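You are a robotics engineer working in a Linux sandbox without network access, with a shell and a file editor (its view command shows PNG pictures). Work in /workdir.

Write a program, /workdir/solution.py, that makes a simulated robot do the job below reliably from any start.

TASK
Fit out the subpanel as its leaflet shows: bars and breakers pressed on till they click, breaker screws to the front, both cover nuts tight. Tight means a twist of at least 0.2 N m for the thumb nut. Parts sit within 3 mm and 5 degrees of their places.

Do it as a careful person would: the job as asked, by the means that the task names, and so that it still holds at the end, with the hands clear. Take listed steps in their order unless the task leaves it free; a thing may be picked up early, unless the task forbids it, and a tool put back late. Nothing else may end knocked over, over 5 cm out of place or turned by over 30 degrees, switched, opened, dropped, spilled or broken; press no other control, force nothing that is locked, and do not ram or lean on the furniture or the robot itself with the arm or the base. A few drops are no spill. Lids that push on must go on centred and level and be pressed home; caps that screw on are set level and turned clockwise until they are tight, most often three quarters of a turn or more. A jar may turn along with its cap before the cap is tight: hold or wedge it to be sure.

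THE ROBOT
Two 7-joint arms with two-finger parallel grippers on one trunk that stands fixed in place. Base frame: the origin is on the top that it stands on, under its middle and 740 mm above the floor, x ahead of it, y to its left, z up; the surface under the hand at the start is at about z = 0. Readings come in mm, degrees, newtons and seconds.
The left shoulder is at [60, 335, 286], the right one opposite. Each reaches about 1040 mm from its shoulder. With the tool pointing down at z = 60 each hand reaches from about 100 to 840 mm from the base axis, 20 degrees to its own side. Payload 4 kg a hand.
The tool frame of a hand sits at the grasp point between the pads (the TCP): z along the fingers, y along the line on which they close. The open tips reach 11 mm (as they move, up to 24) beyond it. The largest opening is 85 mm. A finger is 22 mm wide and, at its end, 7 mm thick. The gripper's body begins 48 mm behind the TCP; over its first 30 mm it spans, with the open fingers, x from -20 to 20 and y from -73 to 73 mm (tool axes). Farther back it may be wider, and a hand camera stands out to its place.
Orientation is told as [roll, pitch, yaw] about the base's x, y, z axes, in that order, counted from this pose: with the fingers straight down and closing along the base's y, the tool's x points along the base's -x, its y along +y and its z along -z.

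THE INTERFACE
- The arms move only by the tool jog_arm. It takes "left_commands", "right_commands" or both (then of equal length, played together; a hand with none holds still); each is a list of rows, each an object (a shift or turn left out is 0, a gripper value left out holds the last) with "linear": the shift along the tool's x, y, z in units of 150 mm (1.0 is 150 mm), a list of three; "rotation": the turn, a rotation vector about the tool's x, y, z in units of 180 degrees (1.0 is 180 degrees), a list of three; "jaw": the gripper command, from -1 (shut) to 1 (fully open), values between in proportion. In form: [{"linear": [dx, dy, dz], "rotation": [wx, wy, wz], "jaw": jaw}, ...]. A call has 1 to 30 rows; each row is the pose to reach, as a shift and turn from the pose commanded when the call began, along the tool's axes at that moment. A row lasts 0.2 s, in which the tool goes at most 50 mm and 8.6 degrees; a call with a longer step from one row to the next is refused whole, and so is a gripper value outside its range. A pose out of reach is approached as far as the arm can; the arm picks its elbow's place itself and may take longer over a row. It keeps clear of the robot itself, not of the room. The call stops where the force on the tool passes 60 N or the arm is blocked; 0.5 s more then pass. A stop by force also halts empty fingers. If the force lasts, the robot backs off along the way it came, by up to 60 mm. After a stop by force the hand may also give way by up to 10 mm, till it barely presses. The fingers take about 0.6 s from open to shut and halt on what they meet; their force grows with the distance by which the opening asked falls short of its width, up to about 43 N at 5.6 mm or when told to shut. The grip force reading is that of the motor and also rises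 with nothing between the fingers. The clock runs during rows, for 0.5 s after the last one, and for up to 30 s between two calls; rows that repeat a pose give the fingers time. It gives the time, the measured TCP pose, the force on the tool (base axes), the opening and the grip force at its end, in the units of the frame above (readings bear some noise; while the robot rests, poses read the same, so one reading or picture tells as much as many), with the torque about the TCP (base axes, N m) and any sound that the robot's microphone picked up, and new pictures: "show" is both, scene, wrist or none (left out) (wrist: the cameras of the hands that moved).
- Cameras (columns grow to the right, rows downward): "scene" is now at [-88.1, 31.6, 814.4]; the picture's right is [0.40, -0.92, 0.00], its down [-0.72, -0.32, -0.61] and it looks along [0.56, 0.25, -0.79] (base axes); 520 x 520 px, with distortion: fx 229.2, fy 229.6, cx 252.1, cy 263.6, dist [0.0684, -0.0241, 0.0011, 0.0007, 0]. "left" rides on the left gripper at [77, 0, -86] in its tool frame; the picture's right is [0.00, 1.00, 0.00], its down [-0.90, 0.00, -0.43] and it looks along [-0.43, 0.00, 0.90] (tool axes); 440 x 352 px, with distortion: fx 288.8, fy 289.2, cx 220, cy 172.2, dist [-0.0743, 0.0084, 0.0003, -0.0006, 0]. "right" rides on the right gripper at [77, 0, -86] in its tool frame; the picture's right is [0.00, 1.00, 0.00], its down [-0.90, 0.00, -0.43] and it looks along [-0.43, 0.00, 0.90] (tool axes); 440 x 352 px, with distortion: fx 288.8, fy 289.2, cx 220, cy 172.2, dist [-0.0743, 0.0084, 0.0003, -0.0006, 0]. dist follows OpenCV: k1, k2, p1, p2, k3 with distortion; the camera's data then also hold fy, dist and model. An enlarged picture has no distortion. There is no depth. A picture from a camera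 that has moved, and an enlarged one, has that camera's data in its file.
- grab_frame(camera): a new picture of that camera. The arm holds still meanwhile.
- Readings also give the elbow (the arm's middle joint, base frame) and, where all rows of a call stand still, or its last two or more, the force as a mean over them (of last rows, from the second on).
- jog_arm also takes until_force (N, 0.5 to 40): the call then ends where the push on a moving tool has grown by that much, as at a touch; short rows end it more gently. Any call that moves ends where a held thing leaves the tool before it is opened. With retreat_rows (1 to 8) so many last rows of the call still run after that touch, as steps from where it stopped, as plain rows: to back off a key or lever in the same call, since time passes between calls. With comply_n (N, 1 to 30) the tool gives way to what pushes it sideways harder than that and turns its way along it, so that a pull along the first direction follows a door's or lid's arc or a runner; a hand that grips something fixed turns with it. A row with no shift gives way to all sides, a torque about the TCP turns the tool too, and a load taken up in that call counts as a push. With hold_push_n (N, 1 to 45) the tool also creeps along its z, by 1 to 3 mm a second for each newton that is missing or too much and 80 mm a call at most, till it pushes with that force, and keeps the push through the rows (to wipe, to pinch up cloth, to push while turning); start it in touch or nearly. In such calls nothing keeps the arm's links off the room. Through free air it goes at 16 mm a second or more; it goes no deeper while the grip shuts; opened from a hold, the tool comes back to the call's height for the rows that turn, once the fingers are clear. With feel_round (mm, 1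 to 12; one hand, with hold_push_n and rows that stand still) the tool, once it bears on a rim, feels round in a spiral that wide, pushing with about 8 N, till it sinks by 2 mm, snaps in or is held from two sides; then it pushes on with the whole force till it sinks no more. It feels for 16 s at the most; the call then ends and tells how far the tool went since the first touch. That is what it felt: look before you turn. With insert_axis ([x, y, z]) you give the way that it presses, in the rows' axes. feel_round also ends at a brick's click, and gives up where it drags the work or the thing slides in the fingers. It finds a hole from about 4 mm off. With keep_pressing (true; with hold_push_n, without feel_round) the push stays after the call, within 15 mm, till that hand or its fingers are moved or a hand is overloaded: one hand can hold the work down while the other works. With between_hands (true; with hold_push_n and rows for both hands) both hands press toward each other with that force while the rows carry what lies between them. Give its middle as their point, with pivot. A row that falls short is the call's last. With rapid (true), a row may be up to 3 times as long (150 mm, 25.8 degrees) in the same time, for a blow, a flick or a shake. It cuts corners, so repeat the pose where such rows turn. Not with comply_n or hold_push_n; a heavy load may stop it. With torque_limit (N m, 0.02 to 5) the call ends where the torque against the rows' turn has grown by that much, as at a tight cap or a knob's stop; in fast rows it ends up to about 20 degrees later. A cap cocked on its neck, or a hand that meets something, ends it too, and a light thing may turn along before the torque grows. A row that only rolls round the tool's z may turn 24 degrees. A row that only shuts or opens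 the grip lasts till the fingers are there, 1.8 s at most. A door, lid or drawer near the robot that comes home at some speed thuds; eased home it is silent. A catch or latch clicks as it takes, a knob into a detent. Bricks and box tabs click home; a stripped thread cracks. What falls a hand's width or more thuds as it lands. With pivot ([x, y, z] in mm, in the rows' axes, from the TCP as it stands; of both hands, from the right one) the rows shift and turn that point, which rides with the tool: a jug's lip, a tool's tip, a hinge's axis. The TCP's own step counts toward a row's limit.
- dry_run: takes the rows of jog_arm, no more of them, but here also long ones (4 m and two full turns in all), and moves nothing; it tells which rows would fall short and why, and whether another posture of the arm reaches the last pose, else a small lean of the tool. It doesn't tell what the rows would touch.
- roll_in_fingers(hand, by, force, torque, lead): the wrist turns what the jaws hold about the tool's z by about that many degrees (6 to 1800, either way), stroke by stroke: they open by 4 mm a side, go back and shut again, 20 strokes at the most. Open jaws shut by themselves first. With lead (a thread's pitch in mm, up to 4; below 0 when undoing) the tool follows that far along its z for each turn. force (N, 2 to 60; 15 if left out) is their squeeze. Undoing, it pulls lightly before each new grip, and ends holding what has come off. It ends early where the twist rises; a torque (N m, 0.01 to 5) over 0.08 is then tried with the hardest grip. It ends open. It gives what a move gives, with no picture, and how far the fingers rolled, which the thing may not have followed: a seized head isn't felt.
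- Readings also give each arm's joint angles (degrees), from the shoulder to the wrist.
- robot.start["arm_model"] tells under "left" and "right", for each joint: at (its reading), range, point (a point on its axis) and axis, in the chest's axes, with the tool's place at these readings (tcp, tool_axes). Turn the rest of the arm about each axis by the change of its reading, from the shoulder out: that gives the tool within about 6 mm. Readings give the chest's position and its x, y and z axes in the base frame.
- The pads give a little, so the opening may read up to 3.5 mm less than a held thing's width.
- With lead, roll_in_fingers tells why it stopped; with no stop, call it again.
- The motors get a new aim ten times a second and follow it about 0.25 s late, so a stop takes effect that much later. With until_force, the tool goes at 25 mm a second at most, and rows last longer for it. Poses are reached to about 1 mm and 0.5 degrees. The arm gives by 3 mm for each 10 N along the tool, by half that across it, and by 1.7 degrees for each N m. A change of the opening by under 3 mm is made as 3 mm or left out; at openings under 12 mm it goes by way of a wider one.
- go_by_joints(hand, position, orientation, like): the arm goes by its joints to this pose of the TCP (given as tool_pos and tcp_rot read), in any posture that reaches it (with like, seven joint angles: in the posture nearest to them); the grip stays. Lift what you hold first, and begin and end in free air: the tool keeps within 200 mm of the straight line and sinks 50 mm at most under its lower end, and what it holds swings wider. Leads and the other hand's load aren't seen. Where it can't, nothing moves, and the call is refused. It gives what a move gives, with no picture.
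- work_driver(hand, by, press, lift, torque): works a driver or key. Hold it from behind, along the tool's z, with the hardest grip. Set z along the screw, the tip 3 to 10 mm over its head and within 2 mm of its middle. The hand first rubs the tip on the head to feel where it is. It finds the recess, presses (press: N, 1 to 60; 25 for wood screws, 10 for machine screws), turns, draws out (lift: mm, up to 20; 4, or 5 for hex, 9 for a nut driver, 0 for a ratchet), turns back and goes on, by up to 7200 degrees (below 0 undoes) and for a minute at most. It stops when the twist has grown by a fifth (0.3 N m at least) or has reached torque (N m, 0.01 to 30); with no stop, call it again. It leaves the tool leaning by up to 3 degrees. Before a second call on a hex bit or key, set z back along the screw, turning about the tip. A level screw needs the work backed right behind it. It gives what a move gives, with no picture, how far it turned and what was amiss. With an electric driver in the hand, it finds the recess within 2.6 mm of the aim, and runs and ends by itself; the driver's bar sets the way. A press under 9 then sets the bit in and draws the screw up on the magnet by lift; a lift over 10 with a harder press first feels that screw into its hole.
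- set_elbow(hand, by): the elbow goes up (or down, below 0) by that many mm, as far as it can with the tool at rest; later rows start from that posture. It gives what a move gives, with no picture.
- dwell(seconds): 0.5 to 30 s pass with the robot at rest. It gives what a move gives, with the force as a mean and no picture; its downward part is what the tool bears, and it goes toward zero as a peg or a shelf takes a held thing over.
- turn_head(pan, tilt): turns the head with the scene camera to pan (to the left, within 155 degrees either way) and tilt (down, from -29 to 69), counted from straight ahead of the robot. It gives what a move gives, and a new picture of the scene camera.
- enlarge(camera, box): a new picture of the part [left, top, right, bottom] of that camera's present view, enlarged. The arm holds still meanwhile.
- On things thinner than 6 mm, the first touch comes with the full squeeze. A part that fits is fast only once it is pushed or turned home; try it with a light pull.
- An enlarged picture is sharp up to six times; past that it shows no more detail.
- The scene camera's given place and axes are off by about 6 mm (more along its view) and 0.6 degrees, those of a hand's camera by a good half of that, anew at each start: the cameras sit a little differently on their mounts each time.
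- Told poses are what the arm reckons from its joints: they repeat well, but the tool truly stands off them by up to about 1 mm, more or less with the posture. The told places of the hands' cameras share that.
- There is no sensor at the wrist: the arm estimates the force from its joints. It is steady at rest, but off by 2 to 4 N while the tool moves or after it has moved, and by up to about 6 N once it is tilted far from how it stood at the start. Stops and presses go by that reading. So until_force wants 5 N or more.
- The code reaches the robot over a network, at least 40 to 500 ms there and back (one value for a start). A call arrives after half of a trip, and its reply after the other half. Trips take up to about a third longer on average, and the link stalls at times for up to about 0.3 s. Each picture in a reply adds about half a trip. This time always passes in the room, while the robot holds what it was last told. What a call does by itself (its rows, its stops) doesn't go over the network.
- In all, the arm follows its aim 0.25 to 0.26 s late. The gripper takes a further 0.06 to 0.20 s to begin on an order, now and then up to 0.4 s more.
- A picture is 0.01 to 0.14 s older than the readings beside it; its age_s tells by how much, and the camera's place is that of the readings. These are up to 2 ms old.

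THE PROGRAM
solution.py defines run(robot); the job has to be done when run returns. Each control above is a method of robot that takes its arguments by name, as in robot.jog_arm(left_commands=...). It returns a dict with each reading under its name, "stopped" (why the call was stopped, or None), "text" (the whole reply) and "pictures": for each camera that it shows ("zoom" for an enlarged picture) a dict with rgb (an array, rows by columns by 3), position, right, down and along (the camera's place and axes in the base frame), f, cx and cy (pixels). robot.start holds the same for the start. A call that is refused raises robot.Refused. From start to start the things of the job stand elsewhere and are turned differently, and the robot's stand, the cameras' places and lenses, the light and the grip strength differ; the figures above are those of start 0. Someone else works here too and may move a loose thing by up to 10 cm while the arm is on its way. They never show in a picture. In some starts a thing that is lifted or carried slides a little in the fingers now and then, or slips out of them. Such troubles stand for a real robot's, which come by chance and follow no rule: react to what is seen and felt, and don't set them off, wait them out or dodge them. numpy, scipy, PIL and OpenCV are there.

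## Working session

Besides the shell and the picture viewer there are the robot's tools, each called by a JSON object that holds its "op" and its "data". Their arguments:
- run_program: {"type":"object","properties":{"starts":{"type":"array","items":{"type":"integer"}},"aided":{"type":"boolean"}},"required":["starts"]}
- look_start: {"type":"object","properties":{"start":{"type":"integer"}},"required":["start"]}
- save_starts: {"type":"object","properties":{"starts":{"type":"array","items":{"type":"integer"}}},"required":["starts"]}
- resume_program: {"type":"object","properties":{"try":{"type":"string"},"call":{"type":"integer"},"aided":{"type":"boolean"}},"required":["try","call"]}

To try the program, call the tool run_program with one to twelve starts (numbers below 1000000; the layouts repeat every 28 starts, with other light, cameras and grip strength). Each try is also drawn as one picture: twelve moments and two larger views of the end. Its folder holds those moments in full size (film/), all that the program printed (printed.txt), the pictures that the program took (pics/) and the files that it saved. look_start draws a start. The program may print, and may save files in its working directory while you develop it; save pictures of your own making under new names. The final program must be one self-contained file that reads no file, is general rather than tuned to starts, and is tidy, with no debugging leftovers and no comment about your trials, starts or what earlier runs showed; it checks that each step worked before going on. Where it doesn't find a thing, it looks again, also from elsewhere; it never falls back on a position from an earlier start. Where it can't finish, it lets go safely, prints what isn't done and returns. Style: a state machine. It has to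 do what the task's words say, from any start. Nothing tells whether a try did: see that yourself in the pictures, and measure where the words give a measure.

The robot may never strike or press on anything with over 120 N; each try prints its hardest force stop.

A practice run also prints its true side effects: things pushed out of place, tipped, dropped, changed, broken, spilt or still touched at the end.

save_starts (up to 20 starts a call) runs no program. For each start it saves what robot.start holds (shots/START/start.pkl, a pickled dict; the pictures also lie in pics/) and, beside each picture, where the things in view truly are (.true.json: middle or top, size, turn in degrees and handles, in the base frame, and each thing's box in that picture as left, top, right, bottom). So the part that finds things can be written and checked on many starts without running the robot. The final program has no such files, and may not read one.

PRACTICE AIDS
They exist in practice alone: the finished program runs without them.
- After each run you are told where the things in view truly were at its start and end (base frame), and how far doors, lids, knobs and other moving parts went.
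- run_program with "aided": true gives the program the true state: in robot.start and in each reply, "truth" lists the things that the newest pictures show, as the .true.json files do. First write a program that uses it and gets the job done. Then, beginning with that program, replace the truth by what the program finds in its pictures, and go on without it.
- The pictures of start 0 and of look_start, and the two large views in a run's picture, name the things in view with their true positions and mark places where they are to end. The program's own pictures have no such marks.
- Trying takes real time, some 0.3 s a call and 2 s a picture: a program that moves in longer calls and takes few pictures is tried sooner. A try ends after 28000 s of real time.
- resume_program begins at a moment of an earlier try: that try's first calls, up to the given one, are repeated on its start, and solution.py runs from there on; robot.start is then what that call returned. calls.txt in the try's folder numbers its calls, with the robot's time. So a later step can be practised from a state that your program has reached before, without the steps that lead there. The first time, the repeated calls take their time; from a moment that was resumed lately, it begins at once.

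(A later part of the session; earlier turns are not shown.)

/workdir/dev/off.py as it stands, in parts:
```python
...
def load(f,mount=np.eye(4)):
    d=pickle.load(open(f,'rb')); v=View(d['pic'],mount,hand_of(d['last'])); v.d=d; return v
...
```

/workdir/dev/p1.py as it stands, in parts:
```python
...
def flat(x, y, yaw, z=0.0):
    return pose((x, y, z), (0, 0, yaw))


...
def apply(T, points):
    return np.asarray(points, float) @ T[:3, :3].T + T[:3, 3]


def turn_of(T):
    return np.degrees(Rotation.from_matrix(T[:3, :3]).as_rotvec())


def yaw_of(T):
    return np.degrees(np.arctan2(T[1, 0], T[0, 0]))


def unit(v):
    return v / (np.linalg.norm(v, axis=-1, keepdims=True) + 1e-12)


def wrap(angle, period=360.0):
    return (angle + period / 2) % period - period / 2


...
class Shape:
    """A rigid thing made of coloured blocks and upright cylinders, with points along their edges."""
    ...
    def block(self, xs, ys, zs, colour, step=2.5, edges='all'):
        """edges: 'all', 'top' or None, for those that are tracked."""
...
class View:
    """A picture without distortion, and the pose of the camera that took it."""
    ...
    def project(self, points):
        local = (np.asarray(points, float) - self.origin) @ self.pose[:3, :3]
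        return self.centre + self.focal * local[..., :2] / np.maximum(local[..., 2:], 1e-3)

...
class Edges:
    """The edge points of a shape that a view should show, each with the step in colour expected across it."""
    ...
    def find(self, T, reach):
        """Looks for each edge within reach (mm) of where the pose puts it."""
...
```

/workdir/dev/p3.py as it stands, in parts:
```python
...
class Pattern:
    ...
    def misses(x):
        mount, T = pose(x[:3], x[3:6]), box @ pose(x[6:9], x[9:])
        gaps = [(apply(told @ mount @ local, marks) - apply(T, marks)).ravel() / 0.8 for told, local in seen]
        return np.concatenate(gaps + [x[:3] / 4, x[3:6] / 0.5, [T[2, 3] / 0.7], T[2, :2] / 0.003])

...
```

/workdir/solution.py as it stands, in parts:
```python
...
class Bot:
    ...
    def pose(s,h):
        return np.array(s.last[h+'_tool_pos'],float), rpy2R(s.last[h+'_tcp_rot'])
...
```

```bash
cd /workdir; cat dev/p3.py dev/lib.py dev/off.py dev/t1.py dev/t3.py
```

```text
# ---------------------------------------------------------------- finding and measuring

ON_TABLE = (20, 20, 0.6, 0.3, 0.3, 20)
FREE = (10, 10, 10, 4, 4, 4)


def fit(shape, T, views, others, slack, reaches=(4, 2.5, 1.5, 0.8, 0.6), frame=None):
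    """Moves a pose till the shape's edges lie on those in the views.

    slack tells how far it may plausibly shift (mm) and turn (degrees) along the axes of frame.
    Returns the pose and the share of the expected edges that were found there.
    """
    frame = pose(T[:3, 3]) if frame is None else frame
    inner, stiffness, x = inv(frame) @ T, 1 / np.square(np.asarray(slack, float)), np.zeros(6)

    def moved(x):
        return frame @ pose(x[:3], x[3:]) @ inner

    edges, built = [], None
    for reach in reaches:
        if built is None or np.abs(x - built).max() > 1.0:
            edges, built = [Edges(view, shape, moved(x), others + view.hand) for view in views], x
            edges = [e for e in edges if len(e.points) > 3]
            if sum(len(e.points) for e in edges) < 12:
                return T, 0.0
        for e in edges:
            e.find(moved(x), reach)
        miss, *nudged = (np.concatenate([e.misses(moved(x + d)) for e in edges])
                         for d in np.vstack([np.zeros(6), 0.01 * np.eye(6)]))
        slope, step = (np.array(nudged) - miss).T / 0.01, np.zeros(6)
        pixel = np.concatenate([1 / e.scale for e in edges])
        found = np.concatenate([e.weight for e in edges])
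        for width in (1.0, 0.6, 0.4, 0.3, 0.3):
            width = np.maximum(reach * width, 0.5 * pixel)
            weight = found / (1 + ((miss + slope @ step) / width) ** 2) ** 2 / np.maximum(0.4, pixel) ** 2
            normal = slope.T @ (slope * weight[:, None]) + np.diag(stiffness)
            step = -np.linalg.solve(normal, slope.T @ (weight * miss) + stiffness * x)
        x = x + step
    return moved(x), float(np.mean((found > 0) & (np.abs(miss + slope @ step) < np.maximum(0.45, 0.8 * pixel))))


def features(rgb, grey):
    """Lightness and two colour differences, on a log scale, against the table's grey."""
    r, g, b = np.moveaxis(np.log((rgb + 12.0) / (np.asarray(grey) + 12.0)), -1, 0)
    return np.stack([(r + g + b) / 3, 0.7 * (r - b), 0.9 * (g - (r + b) / 2)], -1).astype(np.float32)


def likeness(seen, wanted):
    """Correlation of two lists of features, blind to overall brightness."""
    seen, wanted = (f - (f[:, 0].mean(), 0, 0) for f in (seen, wanted))
    return float((seen * wanted).sum() / np.sqrt(((seen ** 2).sum() + 0.003 * len(seen)) * (wanted ** 2).sum() + 1e-9))


def appearance(view, shape, T, others):
    """How well the picture's colours match the shape at a pose, and the share of it that is in sight."""
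    corners = view.project(apply(T, shape.corners()))
    low, high = corners.min(0), corners.max(0)
    pad = 0.08 * (high - low).min() + 2
    gap = np.sqrt((high - low + 2 * pad).prod() / 2500)
    pixels = np.stack(np.meshgrid(*(np.arange(a - pad, b + pad, gap) for a, b in zip(low, high))), -1)
    rays = view.rays(pixels.reshape(-1, 2))
    alone, _, _ = shape.cast(apply(inv(T), view.origin), rays @ T[:3, :3])
    distance, colour = cast([(shape, T)] + others + view.hand, view.origin, rays)
    own = np.isfinite(alone).reshape(pixels.shape[:2])
    width = 2 * int(max(1, round(pad / gap))) + 1
    near = cv2.dilate(own.astype(np.uint8), np.ones((width, width), np.uint8)).ravel() > 0
    clear = view.shows(pixels).ravel() & np.isfinite(colour[:, 0]) & ~(np.isfinite(alone) & (distance < alone - 0.5))
    if (own.ravel() & clear).sum() < 30:
        return 0.0, 0.0
    seen = features(view.sample(pixels).reshape(-1, 3), view.grey)
    return likeness(seen[near & clear], features(colour[near & clear], TABLE)), float(clear[own.ravel()].mean())


class Pattern:
    """What a kind of thing, resting in one way, looks like in a picture laid flat at the level of its top."""

    def __init__(self, kind, rest=np.eye(4)):
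        self.kind, self.shape, self.rest = kind, SHAPES[kind], rest
        corners = apply(rest, self.shape.corners())
        self.height, self.radius = corners[:, 2].max(), np.linalg.norm(corners[:, :2], axis=1).max()
        self.cell = float(np.clip(self.radius / 28, 1.5, 4.0))
        self.level = self.height
        heights = self.draw(np.array([0, 0, 1e4]), 0, self.radius)[1]
        self.level = float(np.median(heights[heights > 0.1]))
        self.yaws = np.arange(0, PERIOD.get(kind, 360), np.clip(400 / self.radius, 3, 15))
        self.tops = {}

    def draw(self, eye, yaw, radius):
        line = np.arange(-int(radius / self.cell) - 2, int(radius / self.cell) + 3) * self.cell
        x, y = np.meshgrid(line, line)
        rays = unit(np.c_[x.ravel(), y.ravel(), np.full(x.size, self.level)] - eye)
        distance, colour = cast([(self.shape, flat(0, 0, yaw) @ self.rest)], eye, rays)
        return colour.reshape(x.shape + (3,)), (eye[2] + distance * rays[:, 2]).reshape(x.shape)

    def template(self, yaw, eye=None):
        """Features and mask: of the top alone, or of all that an eye (placed against the thing) sees."""
        if eye is None and yaw in self.tops:
            return self.tops[yaw]
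        lean = 0 if eye is None else self.level * np.hypot(*eye[:2]) / eye[2]
        colour, heights = self.draw(np.array([0, 0, 1e4]) if eye is None else eye, yaw, self.radius + lean)
        own = heights > (max(0.1, self.level - 11) if eye is None else 0.1)
        mask = cv2.dilate(own.astype(np.uint8), np.ones((5, 5), np.uint8)).astype(np.float32)
        wanted = features(cv2.GaussianBlur(colour, (3, 3), 0.6), TABLE)
        wanted[..., 0] -= wanted[..., 0][mask > 0].mean()
        wanted *= mask[..., None]
        result = wanted / np.sqrt((wanted ** 2).sum() + 1e-9), mask
        if eye is None:
            self.tops[yaw] = result
        return result

    def scores(self, view, low, high, yaws, eye=None):
        """The best correlation and its yaw for each place between two corners."""
        templates = [self.template(yaw, eye) for yaw in yaws]
        half = len(templates[0][1]) // 2
        x, y = np.meshgrid(*(a + self.cell * np.arange(-half, int((b - a) / self.cell) + half + 1)
                             for a, b in zip(low, high)))
        seen = view.laid_flat(np.dstack([x, y, np.full(x.shape, self.level)]), self.cell)
        light, power = np.ascontiguousarray(seen[..., 0]), (seen ** 2).sum(2)
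        stack = []
        for wanted, mask in templates:
            count = mask.sum()
            spread = (cv2.matchTemplate(power, mask, cv2.TM_CCORR)
                      - cv2.matchTemplate(light, mask, cv2.TM_CCORR) ** 2 / count)
            stack.append(cv2.matchTemplate(seen, wanted, cv2.TM_CCORR) / np.sqrt(np.abs(spread) + 0.006 * count))
        inner = (slice(half, -half),) * 2
        return np.dstack([x, y])[inner], np.max(stack, 0), np.asarray(yaws)[np.argmax(stack, 0)]

    def search(self, view, low, high, most, allowed=None):
        """Likely poses in a part of the table, the best first."""
        footprint = view.on_level(np.array([(0, 0), (1, 0), (0, 1), (1, 1)]) * view.size, self.level)[:, :2]
        if (view.rays(np.array([(0, 0), (1, 0), (0, 1), (1, 1)]) * view.size)[:, 2] < -0.1).all():
            low, high = np.maximum(low, footprint.min(0)), np.minimum(high, footprint.max(0))
        if (np.subtract(high, low) < 2).any():
            return []
        places, score, yaws = self.scores(view, low, high, self.yaws)
        if allowed is not None:
            score = score * allowed(places)
        found = []
        while len(found) < most and score.max() > 0.4:
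            best = np.unravel_index(score.argmax(), score.shape)
            place, yaw = places[best], yaws[best]
            score[np.linalg.norm(places - place, axis=2) < max(15, 0.5 * self.radius)] = 0
            turns = self.yaws if self.radius < 25 else yaw + np.array([-5, 0, 5, 175, 180, 185]) * 1.0
            near, close, turned = self.scores(view, place - 9, place + 9, turns, view.origin - (*place, 0))
            best = np.unravel_index(close.argmax(), close.shape)
            found.append((close[best], flat(*near[best], turned[best]) @ self.rest))
        return [T for score, T in sorted(found, key=lambda f: -f[0]) if score > 0.45]


def calibrate(views, box):
    """The camera's true seat on the hand and the box's pose, from views of the box from several sides."""
    seen = []
    for view in views:
        T, support = fit(SHAPES['box'], box, [view], [], FREE, (9, 6, 4, 2.5, 1.5, 1, 0.7))
        if support > 0.45:
            seen.append((view.told, inv(view.pose) @ T))
    if len(seen) < 3:
        return None
    marks = np.array([(x, y, z) for x in (-100, 100) for y in (-100, 100) for z in (0, 200)], float)

    def misses(x):
        mount, T = pose(x[:3], x[3:6]), box @ pose(x[6:9], x[9:])
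        gaps = [(apply(told @ mount @ local, marks) - apply(T, marks)).ravel() / 0.8 for told, local in seen]
        return np.concatenate(gaps + [x[:3] / 4, x[3:6] / 0.5, [T[2, 3] / 0.7], T[2, :2] / 0.003])

    x = least_squares(misses, np.zeros(12), loss='soft_l1').x
    return pose(x[:3], x[3:6]), box @ pose(x[6:9], x[9:])
import numpy as np, cv2, pickle, json
from scipy.spatial.transform import Rotation as Rot
R0=np.diag([-1.,1.,-1.])
def rpy2R(r): return Rot.from_euler('xyz',r,degrees=True).as_matrix()@R0
def R2rpy(R): return Rot.from_matrix(R@R0.T).as_euler('xyz',degrees=True)
CAM_P=np.array([77.,0,-86]); 
CAM_R=np.array([[0,1,0],[-0.9033,0,-0.429],[-0.429,0,0.9033]]).T
class Bot:
    def __init__(s,robot):
        s.r=robot; s.last=robot.start; s.n=0
    def pose(s,h):
        return np.array(s.last[h+'_tool_pos'],float), rpy2R(s.last[h+'_tcp_rot'])
    def call(s,name,**k):
        r=getattr(s.r,name)(**k)
        if 'left_tool_pos' in r: s.last=r
        return r
    def move(s,h,p,R=None,jaw=None,step=45,astep=8,**k):
        for it in range(6):
            p0,Ra=s.pose(h)
            if R is None: R=Ra
            d=Ra.T@(np.array(p,float)-p0); w=Rot.from_matrix(Ra.T@R).as_rotvec()
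            n=int(max(1,np.ceil(np.linalg.norm(d)/step),np.ceil(np.degrees(np.linalg.norm(w))/astep)))
            rows=[]
            for i in range(1,min(n,30)+1):
                row=dict(linear=list(d*i/n/150),rotation=list(w*i/n/np.pi))
                if jaw is not None: row['jaw']=jaw
                rows.append(row)
            r=s.call('jog_arm',**{h+'_commands':rows},**k)
            if r['stopped']: print('stopped',r['stopped'])
            if n<=30 or r['stopped']: break
        p1,R1=s.pose(h)
        e=np.linalg.norm(p1-p)
        if e>2: print('move err',h,np.round(p),np.round(p1-p,1), r['text'][:300])
        return r
    def look(s,h,campos,target,up):
        z=np.array(target,float)-campos; z/=np.linalg.norm(z)
        y=-np.array(up,float); y-=z*(y@z); y/=np.linalg.norm(y); x=np.cross(y,z)
        R=np.array([x,y,z]).T@CAM_R.T
        return np.array(campos)-R@CAM_P,R
    def snap(s,cam,name,box=None):
        r=s.call('grab_frame',camera=cam) if box is None else s.call('enlarge',camera=cam,box=box)
        pic=r['pictures'][cam if box is None else 'zoom']
        cv2.imwrite(name+'.png',pic['rgb'][...,::-1])
        pickle.dump(dict(pic=pic,truth=r.get('truth'),last={k:v for k,v in s.last.items() if k not in('pictures','truth','arm_model')}),open(name+'.pkl','wb'))
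        return pic
def ori(yaw,tilt=0,az=0):
    a=np.radians(az)
    return Rot.from_rotvec(np.radians(tilt)*np.array([np.sin(a),-np.cos(a),0])).as_matrix()@rpy2R([0,0,yaw])
def proj(pic,P):
    d=np.array(P,float)-pic['position']
    x=d@pic['right']/(d@pic['along']); y=d@pic['down']/(d@pic['along'])
    g=1-0.0743*(x*x+y*y)
    return np.array([pic['cx']+pic['f']*x*g,pic['cy']+pic['f']*y*g])
def zoomat(b,pic,P,mm,name,cam='left'):
    u,v=proj(pic,P); w=int(max(73,mm*288.8/((np.array(P)-pic['position'])@pic['along']))); h=w*0.8
    u=np.clip(u,w/2,440-w/2); v=np.clip(v,h/2,352-h/2)
    return b.snap(cam,name,[int(u-w/2),int(v-h/2),int(u-w/2)+w,int(v-h/2)+int(h)])
import pickle,glob,sys,time,json
for _f in sorted(glob.glob('/workdir/dev/p[0-9].py')): exec(compile(open(_f).read(),_f,'exec'))
from lib import rpy2R
def hand_of(l):
    T=pose(l['left_tool_pos'],rpy2R(l['left_tcp_rot'])); w=l['left_width']/2
    s=Shape(); tip=24.3-0.94*(57.15-np.sqrt(57.15**2-(w-4.9)**2))
    for k in (-1,1):
        s.block((-13,13),(k*(w-2),k*(w+9)),(tip-40,tip+2),UNKNOWN,edges=None)
        s.block((-20,20),(k*(w-3),k*(w+35)),(tip-75,tip-33),UNKNOWN,edges=None)
    return [(s,T)]
def load(f,mount=np.eye(4)):
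    d=pickle.load(open(f,'rb')); v=View(d['pic'],mount,hand_of(d['last'])); v.d=d; return v
def overlay(v,items,k=2):
    im=cv2.resize(v.rgb.clip(0,255).astype(np.uint8),None,fx=k,fy=k,interpolation=cv2.INTER_CUBIC)
    for shape,T in items:
        e=Edges(v,shape,T,[o for o in items if o[1] is not T]+v.hand)
        if len(e.points)<2: continue
        e.find(T,0.8)
        for p,w,m in zip(v.project(apply(T,e.points)),e.weight,e.misses(T)):
            c=(0,255,0) if (w>0 and abs(m)<0.45) else (255,0,0) if w>0 else (255,0,255)
            cv2.circle(im,tuple(np.int32(((p+.5)*k-.5)*8)),8,c,-1,cv2.LINE_AA,3)
    return im[...,::-1].copy()
np.set_printoptions(suppress=True,linewidth=160,precision=2)
from off import *
P={k:Pattern(k) for k in SHAPES}
print({k:(round(p.level,1),round(p.cell,1),len(p.yaws)) for k,p in P.items()})
out={}
for s in (0,2,6,11,13,18,19):
    d=f'../runs/007_start{s}/'
    t=time.time()
    v=load(d+'s1.pkl'); P['box'].yaws=np.arange(-30,31,3.)
    c=P['box'].search(v,(400,100),(700,330),1)
    B,sup=fit(SHAPES['box'],c[0],[v],[],FREE,(9,6,4,2.5,1.5,1))
    print(s,c[0][:3,3],yaw_of(c[0]),B[:3,3],sup,round(time.time()-t,1))
    for names in (['c0','s1','s2','c1','c2','c3'],['c0z','c1z','c2z','c3z','s2b'],['c0','s1','s2','c1','c2','c3','c0z','c1z','c2z','c3z']):
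        t=time.time()
        m,b=calibrate([load(d+n+'.pkl') for n in names],flat(B[0,3],B[1,3],yaw_of(B)))
        print('   ',m[:3,3],turn_of(m),b[:3,3],turn_of(b),round(time.time()-t,1))
    out[s]=(m,b)
pickle.dump(out,open('../tmp/cal.pkl','wb'))
from off import *
P={k:Pattern(k) for k in SHAPES}
cal=pickle.load(open('../tmp/cal.pkl','rb'))
COUNT={'grommet':3,'nut':2,'yellow':4,'blue':3,'white':2}
NM={'cable grommet':'grommet','thumb nut':'nut','subpanel cover':'cover','blank filler':'blank','red double breaker':'red'}
for s in map(int,sys.argv[1:]):
    d=f'../runs/007_start{s}/'; m,box=cal[s]
    truth={}
    for f in glob.glob(d+'*.pkl'):
        for t in pickle.load(open(f,'rb'))['truth'] or []:
            truth[tuple(t['centre'][:2])]=(NM.get(t['name'],t['name'].replace(' breaker','')),t['yaw'])
    out=lambda p:(np.abs(p-box[:2,3])>(165,90)).any(-1)
    rows=[]
    t=time.time()
    for n in ('s0','s1','s2','s3'):
        v=load(d+n+'.pkl',m)
        for k in (['cover'] if n=='s0' else [k for k in P if k not in('box','cover')]):
            for T in P[k].search(v,(120,70),(1080,480),COUNT.get(k,1)+2,out):
                oth=[(SHAPES['box'],box)]
                T,sup=fit(SHAPES[k],T,[v],oth,ON_TABLE,(4,2.5,1.5,1))
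                a,vis=appearance(v,SHAPES[k],T,oth)
                c=min(truth,key=lambda c:np.hypot(*(T[:2,3]-c))); e=np.hypot(*(T[:2,3]-c))
                ok=truth[c][0]==k and e<4 and abs(wrap(yaw_of(T)-truth[c][1]-180,PERIOD.get(k,360)))<6
                rows.append((ok,k,n,T[:2,3],yaw_of(T),sup,a,vis,truth[c][0] if e<25 else '',e,c))
    print(s,'time',time.time()-t,len(rows))
    for c,(k,y) in truth.items():
        print('  T',k,c,' | '.join(f'{r[2]} {r[5]:.2f} {r[6]:.2f} v{r[7]:.1f} e{r[9]:.1f}' for r in rows if r[0] and r[10]==c))
    for r in sorted([r for r in rows if not r[0]],key=lambda r:-r[5]*r[6])[:7]: print('  F',r[1],r[2],r[3].round(),round(r[4]),f'{r[5]:.2f} {r[6]:.2f} v{r[7]:.1f}',r[8],round(r[9],1))
```

View /workdir/start0/pics/000_scene.png

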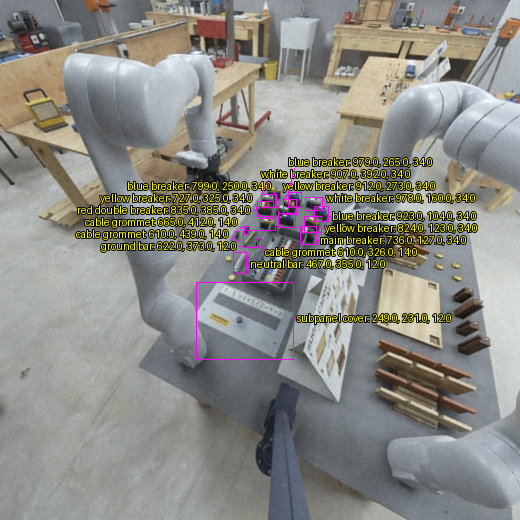

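```bash
cd /workdir; ls runs; ls runs/009_start0 runs/007_start0; cat dev/e6.py; cat shots/0/pics/*scene*.true.json | head -60; python -c "
import pickle
d=pickle.load(open('shots/0/start.pkl','rb'))
print(d.keys()); print(d['text']); print(d['arm_model']['left'])"
```

```text
002_start1
003_start0
004_start0
005_start0
006_start0
007_start0
007_start11
007_start13
007_start18
007_start19
007_start2
007_start6
008_start0
009_start0
runs/007_start0:
c0.pkl
c0.png
c0z.pkl
c0z.png
c1.pkl
c1.png
c1z.pkl
c1z.png
c2.pkl
c2.png
c2z.pkl
c2z.png
c3.pkl
c3.png
c3z.pkl
c3z.png
calls.txt
film
film.png
pics
printed.txt
s0.pkl
s0.png
s0a.pkl
s0a.png
s0b.pkl
s0b.png
s1.pkl
s1.png
s1a.pkl
s1a.png
s1b.pkl
s1b.png
s2.pkl
s2.png
s2a.pkl
s2a.png
s2b.pkl
s2b.png
s3.pkl
s3.png
s3a.pkl
s3a.png
s3b.pkl
s3b.png
solution.py

runs/009_start0:
calls.txt
film
film.png
front-0.45.pkl
front-0.45.png
front-1.pkl
front-1.png
front0.2.pkl
front0.2.png
front1.pkl
front1.png
jaw-0.45.pkl
jaw-0.45.png
jaw-1.pkl
jaw-1.png
jaw0.2.pkl
jaw0.2.png
jaw1.pkl
jaw1.png
pics
printed.txt
sc.pkl
sc.png
side.pkl
side.png
solution.py
def run(robot):
    b=Bot(robot)
    p,_=b.pose('right'); b.move('right',[p[0],p[1],420])
    b.move('right',[380,-330,420])
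    def sz(name,mm):
        pic=b.snap('scene','sc'); p,R=b.pose('left'); P=p-R[:,2]*mm*.3
        d=P-pic['position']; z=d@pic['along']; u=pic['cx']+pic['f']*(d@pic['right'])/z; v=pic['cy']+pic['f']*(d@pic['down'])/z; w=mm/2*pic['f']/z
        b.snap('scene',name,[int(u-w),int(v-w),int(u+w),int(v+w)])
    b.move('left',[350,230,380],ori(-66,-30,24),jaw=0); sz('side',330)
    b.move('left',[350,230,380],ori(-156,-30,24))
    for j in (1,0.2,-0.45,-1):
        b.move('left',[350,230,380],jaw=j); b.call('dwell',seconds=1)
        print(j,b.last['left_width'])
        sz(f'front{j}',220)
        b.snap('left',f'jaw{j}')
    b.move('left',[550,192,130],ori(180))
    def show(t): print(t,b.last['time'],b.last['left_tool_pos'],b.last['left_tcp_rot'],b.last['left_force'])
    show('arr')
    for i in range(2): b.call('dwell',seconds=0.5); show('dwell')
    for d in ([.3,0,0],[.3,0,0],[-.3,0,0],[-.3,0,0],[0,.3,0],[0,.3,0],[0,-.3,0],[0,-.3,0],[0,0,20],[0,0,-20],[0,0,20],[1,1,0],[-1,-1,0],[0,0,0]):
        b.call('jog_arm',left_commands=[dict(linear=list(np.array(d)/150))]*2); show(d)
    for w in ([0,.3,0],[0,-.3,0],[.3,0,0],[-.3,0,0],[0,0,.3],[0,0,-.3]):
        b.call('jog_arm',left_commands=[dict(rotation=list(np.array(w)/180))]*2); show(w)
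    b.move('left',[550,120,130]); b.move('left',[550,125.5,90]); show('above rim')
    r=b.call('jog_arm',left_commands=[dict(linear=[0,0,k*2/150]) for k in range(1,11)],until_force=6); show('touch'); print(r['text'][-300:],r['stopped'],[k for k in r])
    b.call('dwell',seconds=0.5); show('dwell')
    for d in (0,1,2,2,2,-7,-10):
        b.call('jog_arm',left_commands=[dict(linear=[0,0,d/150])]*3); show(d)
{"time_s": 0.0, "things": [{"name": "cable grommet", "centre": [610.0, 326.0, 14.0], "size": [32.0, 13.0, 27.0], "yaw": 166.0, "tilt": 0, "foot_top_z": [0.0, 27.0], "box": [255, 238, 261, 246]}, {"name": "cable grommet", "centre": [665.0, 412.0, 14.0], "size": [32.0, 13.0, 27.0], "yaw": 178.0, "tilt": 0, "foot_top_z": [0.0, 27.0], "box": [244, 226, 249, 234]}, {"name": "cable grommet", "centre": [610.0, 439.0, 14.0], "size": [32.0, 13.0, 27.0], "yaw": -169.0, "tilt": 0, "foot_top_z": [0.0, 27.0], "box": [235, 231, 239, 240]}, {"name": "subpanel cover", "centre": [249.0, 231.0, 12.0], "size": [332.0, 182.0, 24.0], "yaw": -92.0, "tilt": 0, "foot_top_z": [0.0, 24.0], "box": [196, 282, 293, 359]}, {"name": "neutral bar", "centre": [467.0, 355.0, 12.0], "size": [110.0, 15.0, 23.0], "yaw": -176.0, "tilt": 0, "foot_top_z": [0.0, 23.0], "box": [233, 252, 246, 273]}, {"name": "ground bar", "centre": [622.0, 373.0, 12.0], "size": [110.0, 15.0, 23.0], "yaw": 175.0, "tilt": 0, "foot_top_z": [0.0, 23.0], "box": [243, 230, 257, 247]}, {"name": "main breaker", "centre": [736.0, 127.0, 34.0], "size": [37.0, 75.0, 67.0], "yaw": -177.0, "tilt": 0, "foot_top_z": [0.0, 67.0], "box": [300, 226, 316, 244]}, {"name": "red double breaker", "centre": [835.0, 385.0, 34.0], "size": [37.0, 75.0, 67.0], "yaw": -166.0, "tilt": 0, "foot_top_z": [0.0, 67.0], "box": [257, 201, 273, 216]}, {"name": "yellow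 breaker", "centre": [912.0, 273.0, 34.0], "size": [18.0, 75.0, 67.0], "yaw": 155.0, "tilt": 0, "foot_top_z": [0.0, 67.0], "box": [283, 199, 296, 214]}, {"name": "yellow breaker", "centre": [727.0, 325.0, 34.0], "size": [18.0, 75.0, 67.0], "yaw": -178.0, "tilt": 0, "foot_top_z": [0.0, 67.0], "box": [259, 218, 275, 230]}, {"name": "white breaker", "centre": [978.0, 160.0, 34.0], "size": [18.0, 75.0, 67.0], "yaw": 176.0, "tilt": 0, "foot_top_z": [0.0, 67.0], "box": [305, 197, 322, 210]}, {"name": "blue breaker", "centre": [799.0, 250.0, 34.0], "size": [18.0, 75.0, 67.0], "yaw": -174.0, "tilt": 0, "foot_top_z": [0.0, 67.0], "box": [278, 213, 295, 227]}, {"name": "white breaker", "centre": [907.0, 392.0, 34.0], "size": [18.0, 75.0, 67.0], "yaw": -171.0, "tilt": 0, "foot_top_z": [0.0, 67.0], "box": [261, 194, 276, 207]}, {"name": "yellow breaker", "centre": [824.0, 123.0, 34.0], "size": [18.0, 75.0, 67.0], "yaw": 163.0, "tilt": 0, "foot_top_z": [0.0, 67.0], "box": [304, 216, 321, 232]}, {"name": "blue breaker", "centre": [979.0, 265.0, 34.0], "size": [18.0, 75.0, 67.0], "yaw": 152.0, "tilt": 0, "foot_top_z": [0.0, 67.0], "box": [288, 192, 301, 207]}, {"name": "blue breaker", "centre": [923.0, 104.0, 34.0], "size": [18.0, 75.0, 67.0], "yaw": 149.0, "tilt": 0, "foot_top_z": [0.0, 67.0], "box": [314, 206, 328, 221]}]}dict_keys(['stopped', 'text', 'time', 'left_tool_pos', 'left_tcp_rot', 'left_force', 'left_wrist_torque', 'left_width', 'left_gripper_force', 'left_joint angles', 'left_elbow', 'right_tool_pos', 'right_tcp_rot', 'right_force', 'right_wrist_torque', 'right_width', 'right_gripper_force', 'right_joint angles', 'right_elbow', 'chest position', 'chest axes', 'head pan, tilt', 'pictures', 'arm_model'])
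time: 0.0
left_tool_pos: [451.2, 434.6, 341.9]
left_tcp_rot: [0.0, 0.1, -0.1]
left_force: [0.0, 0.0, 0.0]
left_wrist_torque: [0.0, 0.0, 0.0]
left_width: 85.1
left_gripper_force: 0.0
left_joint angles: [1.8, 13.0, 22.1, 85.8, -4.9, 82.2, -159.5]
left_elbow: [158.1, 333.1, 695.2]
right_tool_pos: [374.9, -30.3, 358.6]
right_tcp_rot: [0.0, 0.0, -0.1]
right_force: [0.0, 0.0, 0.0]
right_wrist_torque: [0.0, 0.0, 0.0]
right_width: 85.1
right_gripper_force: 0.1
right_joint angles: [43.0, 16.8, -0.5, 77.0, 0.2, 86.3, 136.4]
right_elbow: [152.0, -251.1, 689.0]
chest position: [-0.2, -0.0, 285.7]
chest axes: [[1.0, -0.0004, 0.0], [0.0004, 1.0, 0.0], [0.0, 0.0, 1.0]]
head pan, tilt: [23.7, 52.2]
{'at': [1.84, 13.05, 22.11, 85.81, -4.93, 82.19, -159.53], 'range': [[-175.0, 175.0], [-126.0, 126.0], [-175.0, 175.0], [2.0, 145.0], [-175.0, 175.0], [-117.0, 117.0], [-175.0, 175.0]], 'point': [[60.0, 330.0, -128.3], [60.2, 335.4, 0.0], [107.9, 340.2, 205.0], [157.5, 332.7, 409.4], [353.1, 398.8, 380.2], [451.5, 435.3, 365.7], [451.3, 435.0, 198.2]], 'axis': [[0.0, 0.0, -1.0], [0.0321, 0.9995, 0.0], [0.2257, -0.0072, 0.9742], [-0.3368, 0.9378, 0.085], [0.9282, 0.3458, -0.1374], [-0.3491, 0.9371, -0.0001], [-0.0014, -0.0006, -1.0]], 'slides': [False, False, False, False, False, False, False], 'tcp': [451.1, 434.9, 56.2], 'tool_axes': [[-1.0, 0.0007, 0.0014], [0.0007, 1.0, -0.0006], [-0.0014, -0.0006, -1.0]]}
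```

```bash
cd /workdir/runs/007_start0; python ../../dev/mm.py ../../tmp/m.png 3 1.0 s1.png s2.png s3.png c2.png c2z.png c1z.png; cat ../../dev/mm.py
```

```text
import cv2,numpy as np,sys
# usage: mm.py out cols scale files...
out,cols,sc=sys.argv[1],int(sys.argv[2]),float(sys.argv[3])
ims=[]
for f in sys.argv[4:]:
    i=cv2.imread(f)
    if i is None: print('missing',f); continue
    i=cv2.resize(i,None,fx=sc,fy=sc,interpolation=cv2.INTER_CUBIC if sc>1 else cv2.INTER_AREA)
    cv2.putText(i,f.split('/')[-1][:-4],(3,14),0,0.5,(0,255,255),1)
    ims.append(i)
H=max(i.shape[0] for i in ims);W=max(i.shape[1] for i in ims)
ims=[np.pad(i,((0,H-i.shape[0]),(0,W-i.shape[1]),(0,0))) for i in ims]
while len(ims)%cols: ims.append(ims[0]*0)
cv2.imwrite(out,np.vstack([np.hstack(ims[k:k+cols]) for k in range(0,len(ims),cols)]))
```

View /workdir/tmp/m.png

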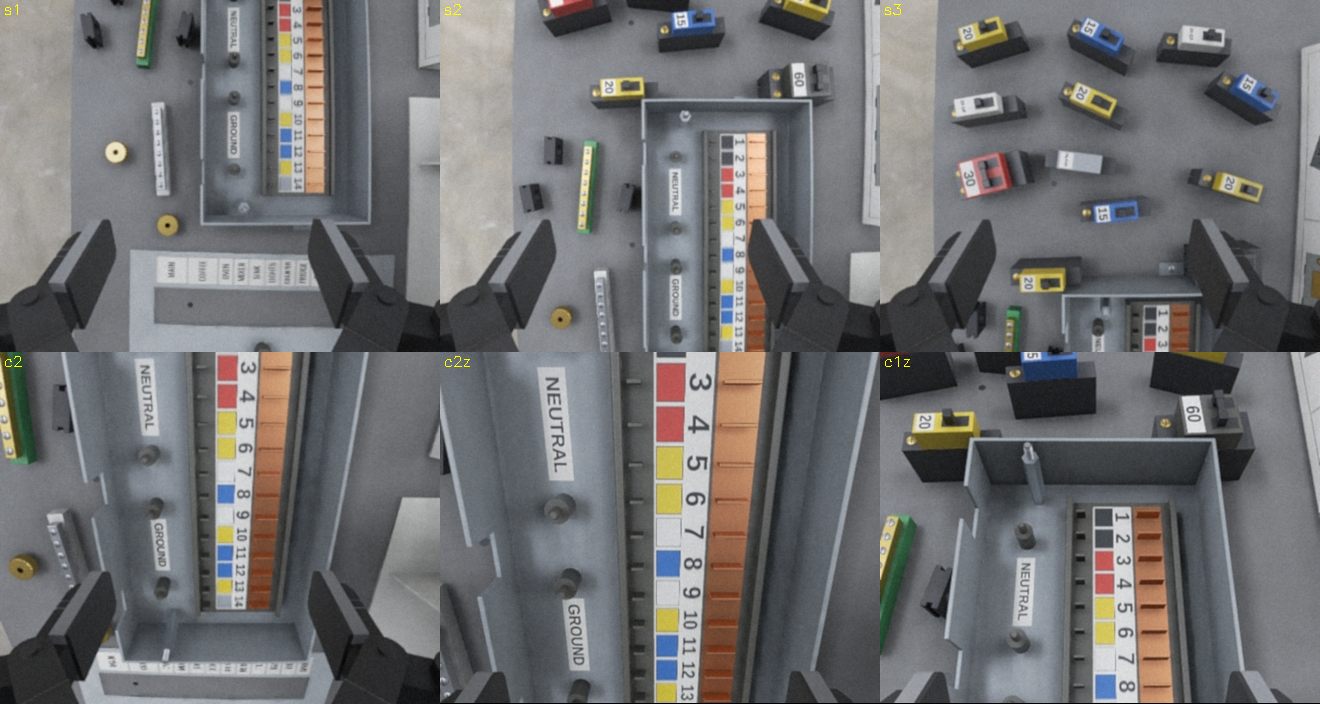

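```bash
cd /workdir; cat > dev/p4.py <<'EOF'


# ---------------------------------------------------------------- the arm

FINGERS_DOWN = np.diag([1.0, -1.0, -1.0])
SHOULDER = np.array([60.0, 335.0, 286.0])
FULL_OPENING = 85.0


def stance(spin, lean=(0, 0)):
    """Tool orientation: spun about the vertical from fingers down and camera ahead, then leant (degrees about x, y)."""
    return (pose(turn=(*lean, 0)) @ flat(0, 0, spin))[:3, :3] @ FINGERS_DOWN


def spin_and_lean(T):
    z = T[:3, 2]
    lean = unit(np.array([z[1], -z[0]])) * np.degrees(np.arccos(np.clip(-z[2], -1, 1)))
    return yaw_of(pose(turn=(*lean, 0))[:3, :3].T @ T[:3, :3] @ FINGERS_DOWN), lean


def bearing(T):
    return np.degrees(np.arctan2(T[1, 3] - SHOULDER[1], T[0, 3] - SHOULDER[0]))


def raised(T, by):
    return pose((0, 0, by)) @ T


def tip_of(opening):
    """How far the finger tips reach beyond the TCP."""
    return 24.3 - 0.94 * (57.15 - np.sqrt(57.15 ** 2 - (opening / 2 - 4.9) ** 2))


def finger_shape(opening):
    """What the fingers hide from the hand's camera."""
    s, tip, half = Shape(), tip_of(opening), opening / 2
    for side in (-1, 1):
        s.block((-12.5, 12.5), (side * (half - 1.5), side * (half + 9)), (tip - 40, tip + 1.5), UNKNOWN, edges=None)
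        s.block((-10, 10), (side * half, side * (half + 15)), (tip - 40, tip - 5), UNKNOWN, edges=None)
        s.block((-20, 20), (side * (half - 1.5), side * (half + 35)), (tip - 75, tip - 35), UNKNOWN, edges=None)
    return s


class Arm:
    """The left arm with its gripper and camera."""

    def __init__(self, robot):
        self.robot, self.sounds = robot, []
        self.note(robot.start)
        self.aim = self.tool
        self.lens = robot.start['pictures']['left']
        self.mount = np.eye(4)
        self.seat = inv(self.tool) @ View(self.lens, self.mount, []).told

    @staticmethod
    def told_pose(reply, hand):
        turn = Rotation.from_euler('xyz', reply[hand + '_tcp_rot'], degrees=True).as_matrix()
        return pose(reply[hand + '_tool_pos'], turn @ np.diag([-1.0, 1.0, -1.0]))

    def note(self, reply):
        self.reply, self.tool = reply, self.told_pose(reply, 'left')
        self.opening, self.force = reply['left_width'], np.array(reply['left_force'], float)

    def call(self, name, **arguments):
        reply = getattr(self.robot, name)(**arguments)
        self.note(reply)
        if reply['stopped']:
            self.aim = self.tool
        return reply['stopped']

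    def jog(self, poses, opening=None, **options):
        """Plays poses as rows; returns why it was stopped, or None."""
        for first in range(0, len(poses), 30):
            rows, back = [], inv(self.aim)
            for T in poses[first:first + 30]:
                rows.append({'linear': list((back @ T)[:3, 3] / 150), 'rotation': list(turn_of(back @ T) / 180)})
                if opening is not None:
                    rows[-1]['jaw'] = float(np.clip(opening / 42.5 - 1, -1, 1))
            self.aim = T
            stopped = self.call('jog_arm', left_commands=rows, **options)
            if stopped:
                return stopped
        return None

    def line(self, start, end, step):
        """Poses along a straight line; the tool spins the way that the wrist allows."""
        (spin0, lean0), (spin1, lean1) = spin_and_lean(start), spin_and_lean(end)
        spin0, spin1 = (bearing(T) + wrap(spin - bearing(T)) for T, spin in ((start, spin0), (end, spin1)))
        turn = np.hypot(spin1 - spin0, np.linalg.norm(lean1 - lean0))
        count = int(max(np.linalg.norm(end[:3, 3] - start[:3, 3]) / step, turn / 7.5)) + 1
        return [pose(start[:3, 3] + k * (end - start)[:3, 3], stance(spin0 + k * (spin1 - spin0), lean0 + k * (lean1 - lean0)))
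                for k in np.arange(1, count + 1) / count]

    def go(self, *targets, step=40, opening=None, **options):
        poses = []
        for start, end in zip((self.aim,) + targets, targets):
            poses += self.line(start, end, step) + [end]
        return self.jog(poses, opening, **options)

    def shift(self, by, step=40, **options):
        return self.go(pose(by) @ self.aim, step=step, **options)

    def trim(self, target, point=(0, 0, 0), within=0.3):
        """Nudges the arm till the measured tool, at one of its points, is where the target has it."""
        for _ in range(6):
            miss = apply(target, point) - apply(self.tool, point)
            turn = turn_of(target @ inv(self.tool))
            if np.linalg.norm(miss[:2]) < within and abs(miss[2]) < 1.0 and np.abs(turn).max() < 0.45:
                break
            pivot = apply(self.aim, point)
            turn = turn * (np.abs(turn) > 0.3)
            self.jog([pose(pivot + 0.8 * miss, 0.8 * turn) @ pose(-pivot) @ self.aim] * 2)

    def grip(self, opening):
        self.jog([self.aim] * 2, opening)

    def fingers(self):
        return [(finger_shape(self.opening), self.tool)]

    def look(self, points=None):
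        """A picture from the hand, enlarged round some points if they are given."""
        if points is None:
            picture = self.robot.grab_frame(camera='left')['pictures']['left']
        else:
            local = apply(inv(self.tool @ self.seat @ self.mount), points)
            xy = local[:, :2] / np.maximum(local[:, 2:], 20)
            xy = xy * (1 + self.lens['dist'][0] * np.minimum((xy ** 2).sum(1, keepdims=True), 1))
            pixels, size = xy * self.lens['f'] + (self.lens['cx'], self.lens['cy']), np.array(self.lens['rgb'].shape[1::-1])
            low, high = pixels.min(0).clip(0, size), pixels.max(0).clip(0, size)
            span = (size * np.clip(((high - low) / size).max(), 0.18, 1.0)).astype(int)
            corner = ((low + high - span) / 2).clip(0, size - span).astype(int)
            picture = self.robot.enlarge(camera='left', box=[int(v) for v in (*corner, *(corner + span))])['pictures']['zoom']
        return View(picture, self.mount, self.fingers())

    def camera_at(self, place, turn):
        """The tool's pose that puts the camera at a place."""
        return pose(np.asarray(place, float) - turn @ self.seat[:3, 3], turn)

    def park_right_arm(self):
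        """Lifts the other hand and takes it out of the way."""
        for to in (None, (380, -330)):
            T = self.told_pose(self.reply, 'right')
            way = T[:3, :3].T @ (np.array([*(to or T[:2, 3]), 420]) - T[:3, 3])
            count = int(np.linalg.norm(way) / 40) + 1
            self.call('jog_arm', right_commands=[{'linear': list(way * (k + 1) / count / 150)} for k in range(count)])
EOF
cat > dev/build.sh <<'EOF'
#!/bin/bash
# build.sh [extra dev files]: concatenates the parts into solution.py
cd /workdir/dev; cat p[0-9].py "$@" > ../solution.py; python -m py_compile ../solution.py && wc -l ../solution.py
EOF
chmod +x dev/build.sh
cat > dev/xlib.py <<'EOF'


import pickle
np.set_printoptions(suppress=True,linewidth=200,precision=2)
CAL0=(pose([3.486,-0.128,-3.643],[-0.008,0.19,0.193]), flat(549.44,214.18,-0.1))
def P(T): return f'{T[:3,3].round(2)} {turn_of(T).round(2)}'
def show(a,t):
    r=a.reply
    extra=[l for l in r['text'].split('\n') if not l.startswith(('left_','right_','chest','head','time','left joints','right joints'))]
    print(f"{t}: t={r['time']} p={r['left_tool_pos']} r={r['left_tcp_rot']} F={r['left_force']} M={r['left_wrist_torque']} w={r['left_width']} g={r['left_gripper_force']} stop={r['stopped']}",' | '.join(extra)[:400])
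def overlay(v,items,k=2):
    im=cv2.resize(v.rgb.clip(0,255).astype(np.uint8),None,fx=k,fy=k,interpolation=cv2.INTER_CUBIC)
    for shape,T in items:
        e=Edges(v,shape,T,[o for o in items if o[1] is not T]+v.hand)
        if len(e.points)<2: continue
        e.find(T,0.8)
        for p,w,m in zip(v.project(apply(T,e.points)),e.weight,e.misses(T)):
            c=(0,255,0) if (w>0 and abs(m)<0.45) else (255,0,0) if w>0 else (255,0,255)
            cv2.circle(im,tuple(np.int32(((p+.5)*k-.5)*8)),8,c,-1,cv2.LINE_AA,3)
    return im[...,::-1].copy()
def keep(a,v,name,items=()):
    cv2.imwrite(name+'.png',overlay(v,list(items),1.5))
    pickle.dump(dict(view=v.__dict__|dict(hand=None,rgb=v.rgb.astype(np.uint8)),tool=a.tool,opening=a.opening,items=[([k for k in SHAPES if SHAPES[k] is s][0],T) for s,T in items]),open(name+'.pkl','wb'))
def around(kind,T,pad=8):
    s=SHAPES[kind]
    return apply(T,list(product(*zip(s.low.min(0)-pad,s.high.max(0)+pad))))
def xstart(robot):
    a=Arm(robot); a.mount,box=CAL0
    if robot.start['time']<0.1:
        a.park_right_arm()
        a.go(pose((450,380,300),stance(150)),pose((550,330,250),stance(0)))
    return a,box
def xpick(a,box,kind,T,tipz,width,spin=0,name='a',off=(0,0),tilt=0):
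    oth=[(SHAPES['box'],box)]
    def G(): return flat(*off,spin)@pose((0,0,tipz+11*abs(np.sin(np.radians(tilt)))),stance(0,(0,-tilt)))@pose((0,0,-tip_of(width)))
    a.go(raised(a.aim,max(0,170-a.aim[2,3])),raised(T@G(),110),raised(T@G(),65),opening=85); a.call('dwell',seconds=0.5)
    v=a.look(around(kind,T,12)); T,sup=fit(SHAPES[kind],T,[v],oth,ON_TABLE); keep(a,v,name+'_pre',[(SHAPES[kind],T)])
    print(kind,P(T),sup)
    a.go(raised(T@G(),40),opening=width+14); a.go(T@G(),step=5,until_force=8); show(a,'down'); a.trim(T@G(),within=0.6); show(a,'trim')
    a.grip(0); show(a,'grip')
    held=inv(a.tool)@T
    a.shift((0,0,90),step=20); show(a,'lift')
    return held
def xhover(a,box,kind,held,goal,h,name,others=[]):
    up=goal@inv(held)
    a.go(raised(up,max(h,80)),raised(up,h),step=30); a.call('dwell',seconds=0.5); show(a,'hover')
    T=a.tool@held
    v=a.look(np.vstack([around(kind,T,10),around(kind,goal,25)]))
    T2,sup=fit(SHAPES[kind],T,[v],[(SHAPES['box'],box)]+others,(2,2,2,2,2,2))
    B,sb=fit(SHAPES['box'],box,[v],[(SHAPES[kind],T2)]+others,(2,2,0.4,0.15,0.15,0.15),(2.5,1.5,1,0.7),frame=pose(goal[:3,3]))
    print('in hand change',P(inv(T)@T2),sup,'box change at goal',P(inv(goal)@B@inv(box)@goal),sb)
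    keep(a,v,name+'_hover',[(SHAPES[kind],T2),(SHAPES['box'],B)])
    return inv(a.tool)@T2,B@inv(box)@goal
EOF
cat > dev/x1.py <<'EOF'
def run(robot):
    a,box=xstart(robot)
    held=xpick(a,box,'grommet',flat(610,439,11),12,12.9,name='g')
    held,goal=xhover(a,box,'grommet',held,box@flat(110,88.7,0,28),34,'g')
    tgt=goal@inv(held)
    a.go(raised(tgt,31)); show(a,'aim'); a.trim(raised(tgt,31),held[:3,3]); show(a,'trim'); print('tgt',P(tgt))
    for k in range(6):
        a.shift((0,0,-6),step=2,until_force=8); show(a,'down'); print('   part',P(inv(goal)@a.tool@held))
        if a.reply['stopped']: break
    for k in range(3):
        a.shift((0,0,-3),step=1); show(a,'press'); print('   part',P(inv(goal)@a.tool@held))
    a.go(a.tool); a.grip(26); show(a,'open'); a.shift((0,0,60)); a.grip(85)
    v=a.look(around('grommet',goal,20)); T,s=fit(SHAPES['grommet'],goal,[v],[(SHAPES['box'],box)],(2,2,2,2,2,2)); print('after',P(inv(goal)@T),s); keep(a,v,'g_after',[(SHAPES['grommet'],T)])
    # bar
    held=xpick(a,box,'neutral bar',flat(467,355,4),2.5,15.2,name='n')
    held,goal=xhover(a,box,'neutral bar',held,box@flat(65,53,0,22),16,'n')
    tgt=goal@inv(held)
    a.go(raised(tgt,13)); show(a,'aim'); a.trim(raised(tgt,13),held[:3,3]); show(a,'trim'); print('tgt',P(tgt))
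    for k in range(6):
        a.shift((0,0,-4),step=2,until_force=8); show(a,'down'); print('   part',P(inv(goal)@a.tool@held))
        if a.reply['stopped']: break
    for k in range(6):
        a.shift((0,0,-3),step=1); show(a,'press'); print('   part',P(inv(goal)@a.tool@held))
        if a.force[2]>38: break
    a.go(a.tool); a.grip(26); show(a,'open'); a.shift((0,0,70)); a.grip(85)
    v=a.look(around('neutral bar',goal,10)); T,s=fit(SHAPES['neutral bar'],goal,[v],[(SHAPES['box'],box)],(2,2,2,2,2,2)); print('after',P(inv(goal)@T),s); keep(a,v,'n_after',[(SHAPES['neutral bar'],T)])
EOF
dev/build.sh xlib.py x1.py; python - <<'EOF'
import pickle,glob
for f in sorted(glob.glob('/workdir/shots/*/start.pkl')):
    d=pickle.load(open(f,'rb')); print(f[15:18],d['left_tool_pos'],d['left_tcp_rot'],d['left_joint angles'][6],d['right_tool_pos'],d['right_tcp_rot'],d['chest position'])
EOF
```

```text
729 ../solution.py
0/s [451.2, 434.6, 341.9] [0.0, 0.1, -0.1] -159.5 [374.9, -30.3, 358.6] [0.0, 0.0, -0.1] [-0.2, -0.0, 285.7]
1/s [444.9, 404.4, 336.9] [0.0, 0.0, 0.0] -158.8 [374.7, 35.5, 360.7] [0.1, 0.0, -0.1] [-0.1, -0.0, 285.8]
11/ [433.8, 506.3, 264.9] [0.0, 0.0, -0.1] -140.6 [375.6, 18.2, 283.0] [0.0, 0.1, 0.0] [-0.0, -0.1, 285.8]
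12/ [431.4, 495.8, 268.5] [0.0, 0.0, 0.0] -143.9 [374.6, 36.0, 342.2] [0.1, -0.1, -0.1] [-0.0, -0.1, 286.0]
13/ [431.2, 454.8, 367.5] [0.0, 0.0, 0.0] -156.9 [375.1, -26.1, 318.1] [0.0, 0.0, 0.0] [-0.0, 0.1, 285.9]
14/ [420.1, 345.6, 367.1] [0.0, -0.1, 0.1] 136.9 [374.1, -36.2, 283.9] [0.0, -0.2, 0.0] [-0.1, 0.1, 285.8]
15/ [464.0, 421.6, 348.7] [0.0, 0.0, -0.1] -148.3 [376.6, -3.1, 322.5] [0.2, -0.1, -0.1] [-0.0, -0.1, 285.9]
16/ [474.9, 453.1, 281.5] [0.0, 0.0, -0.1] -148.0 [376.5, -1.0, 275.5] [0.0, 0.0, 0.0] [0.1, 0.1, 285.9]
17/ [443.4, 438.4, 326.8] [0.1, -0.1, -0.1] -138.2 [374.8, 30.9, 293.4] [0.0, 0.0, 0.0] [-0.1, 0.1, 285.7]
18/ [460.6, 436.3, 360.6] [0.0, 0.0, -0.1] -145.1 [374.6, 33.5, 304.8] [0.0, 0.0, 0.0] [0.0, -0.2, 285.6]
19/ [538.0, 520.3, 268.3] [0.0, -0.1, -0.1] -139.8 [376.0, -5.3, 294.5] [0.0, 0.0, 0.2] [-0.1, 0.0, 285.7]
2/s [423.3, 427.6, 292.4] [0.0, -0.1, -0.1] -146.7 [374.8, 29.4, 340.3] [0.1, 0.0, -0.1] [0.1, 0.1, 285.7]
3/s [492.4, 597.5, 273.2] [0.0, 0.0, 0.0] -136.1 [375.1, 30.1, 337.6] [0.1, 0.0, 0.0] [-0.1, 0.0, 285.8]
4/s [437.0, 448.6, 368.4] [0.0, 0.2, -0.1] -145.2 [375.0, 24.2, 332.1] [0.0, 0.0, 0.0] [0.0, -0.0, 285.6]
6/s [390.3, 490.8, 316.0] [0.0, 0.0, -0.1] -149.6 [375.3, -27.1, 360.8] [0.1, 0.0, 0.0] [-0.1, 0.0, 285.8]
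7/s [411.6, 355.0, 333.5] [0.0, 0.0, 0.0] 129.1 [374.6, 38.3, 354.7] [0.1, 0.0, 0.0] [0.1, 0.2, 285.8]
8/s [439.3, 446.9, 338.0] [-0.3, -0.1, -0.2] -153.5 [376.2, -3.8, 290.0] [0.0, 0.0, 0.0] [-0.3, -0.2, 285.8]
9/s [465.9, 553.0, 302.0] [0.0, 0.0, -0.1] -139.0 [374.9, -28.0, 351.9] [0.0, 0.0, 0.0] [-0.2, 0.0, 285.6]
```

```bash
cd /workdir; python - <<'EOF'
s=open('dev/p4.py').read()
s+='''
    def unwind(self):
        """Rolls the wrist to the middle of its range."""
        angle = -self.reply['left_joint angles'][6]
        count = int(abs(angle) / 8) + 1
        self.jog([self.aim @ flat(0, 0, angle * (k + 1) / count) for k in range(count)])
'''
open('dev/p4.py','w').write(s)
s=open('dev/xlib.py').read()
s=s.replace("a.go(pose((450,380,300),stance(150)),pose((550,330,250),stance(0)))","a.unwind(); a.go(pose((550,330,250),stance(0)))")
open('dev/xlib.py','w').write(s)
EOF
dev/build.sh xlib.py x1.py
```

```text
735 ../solution.py
```

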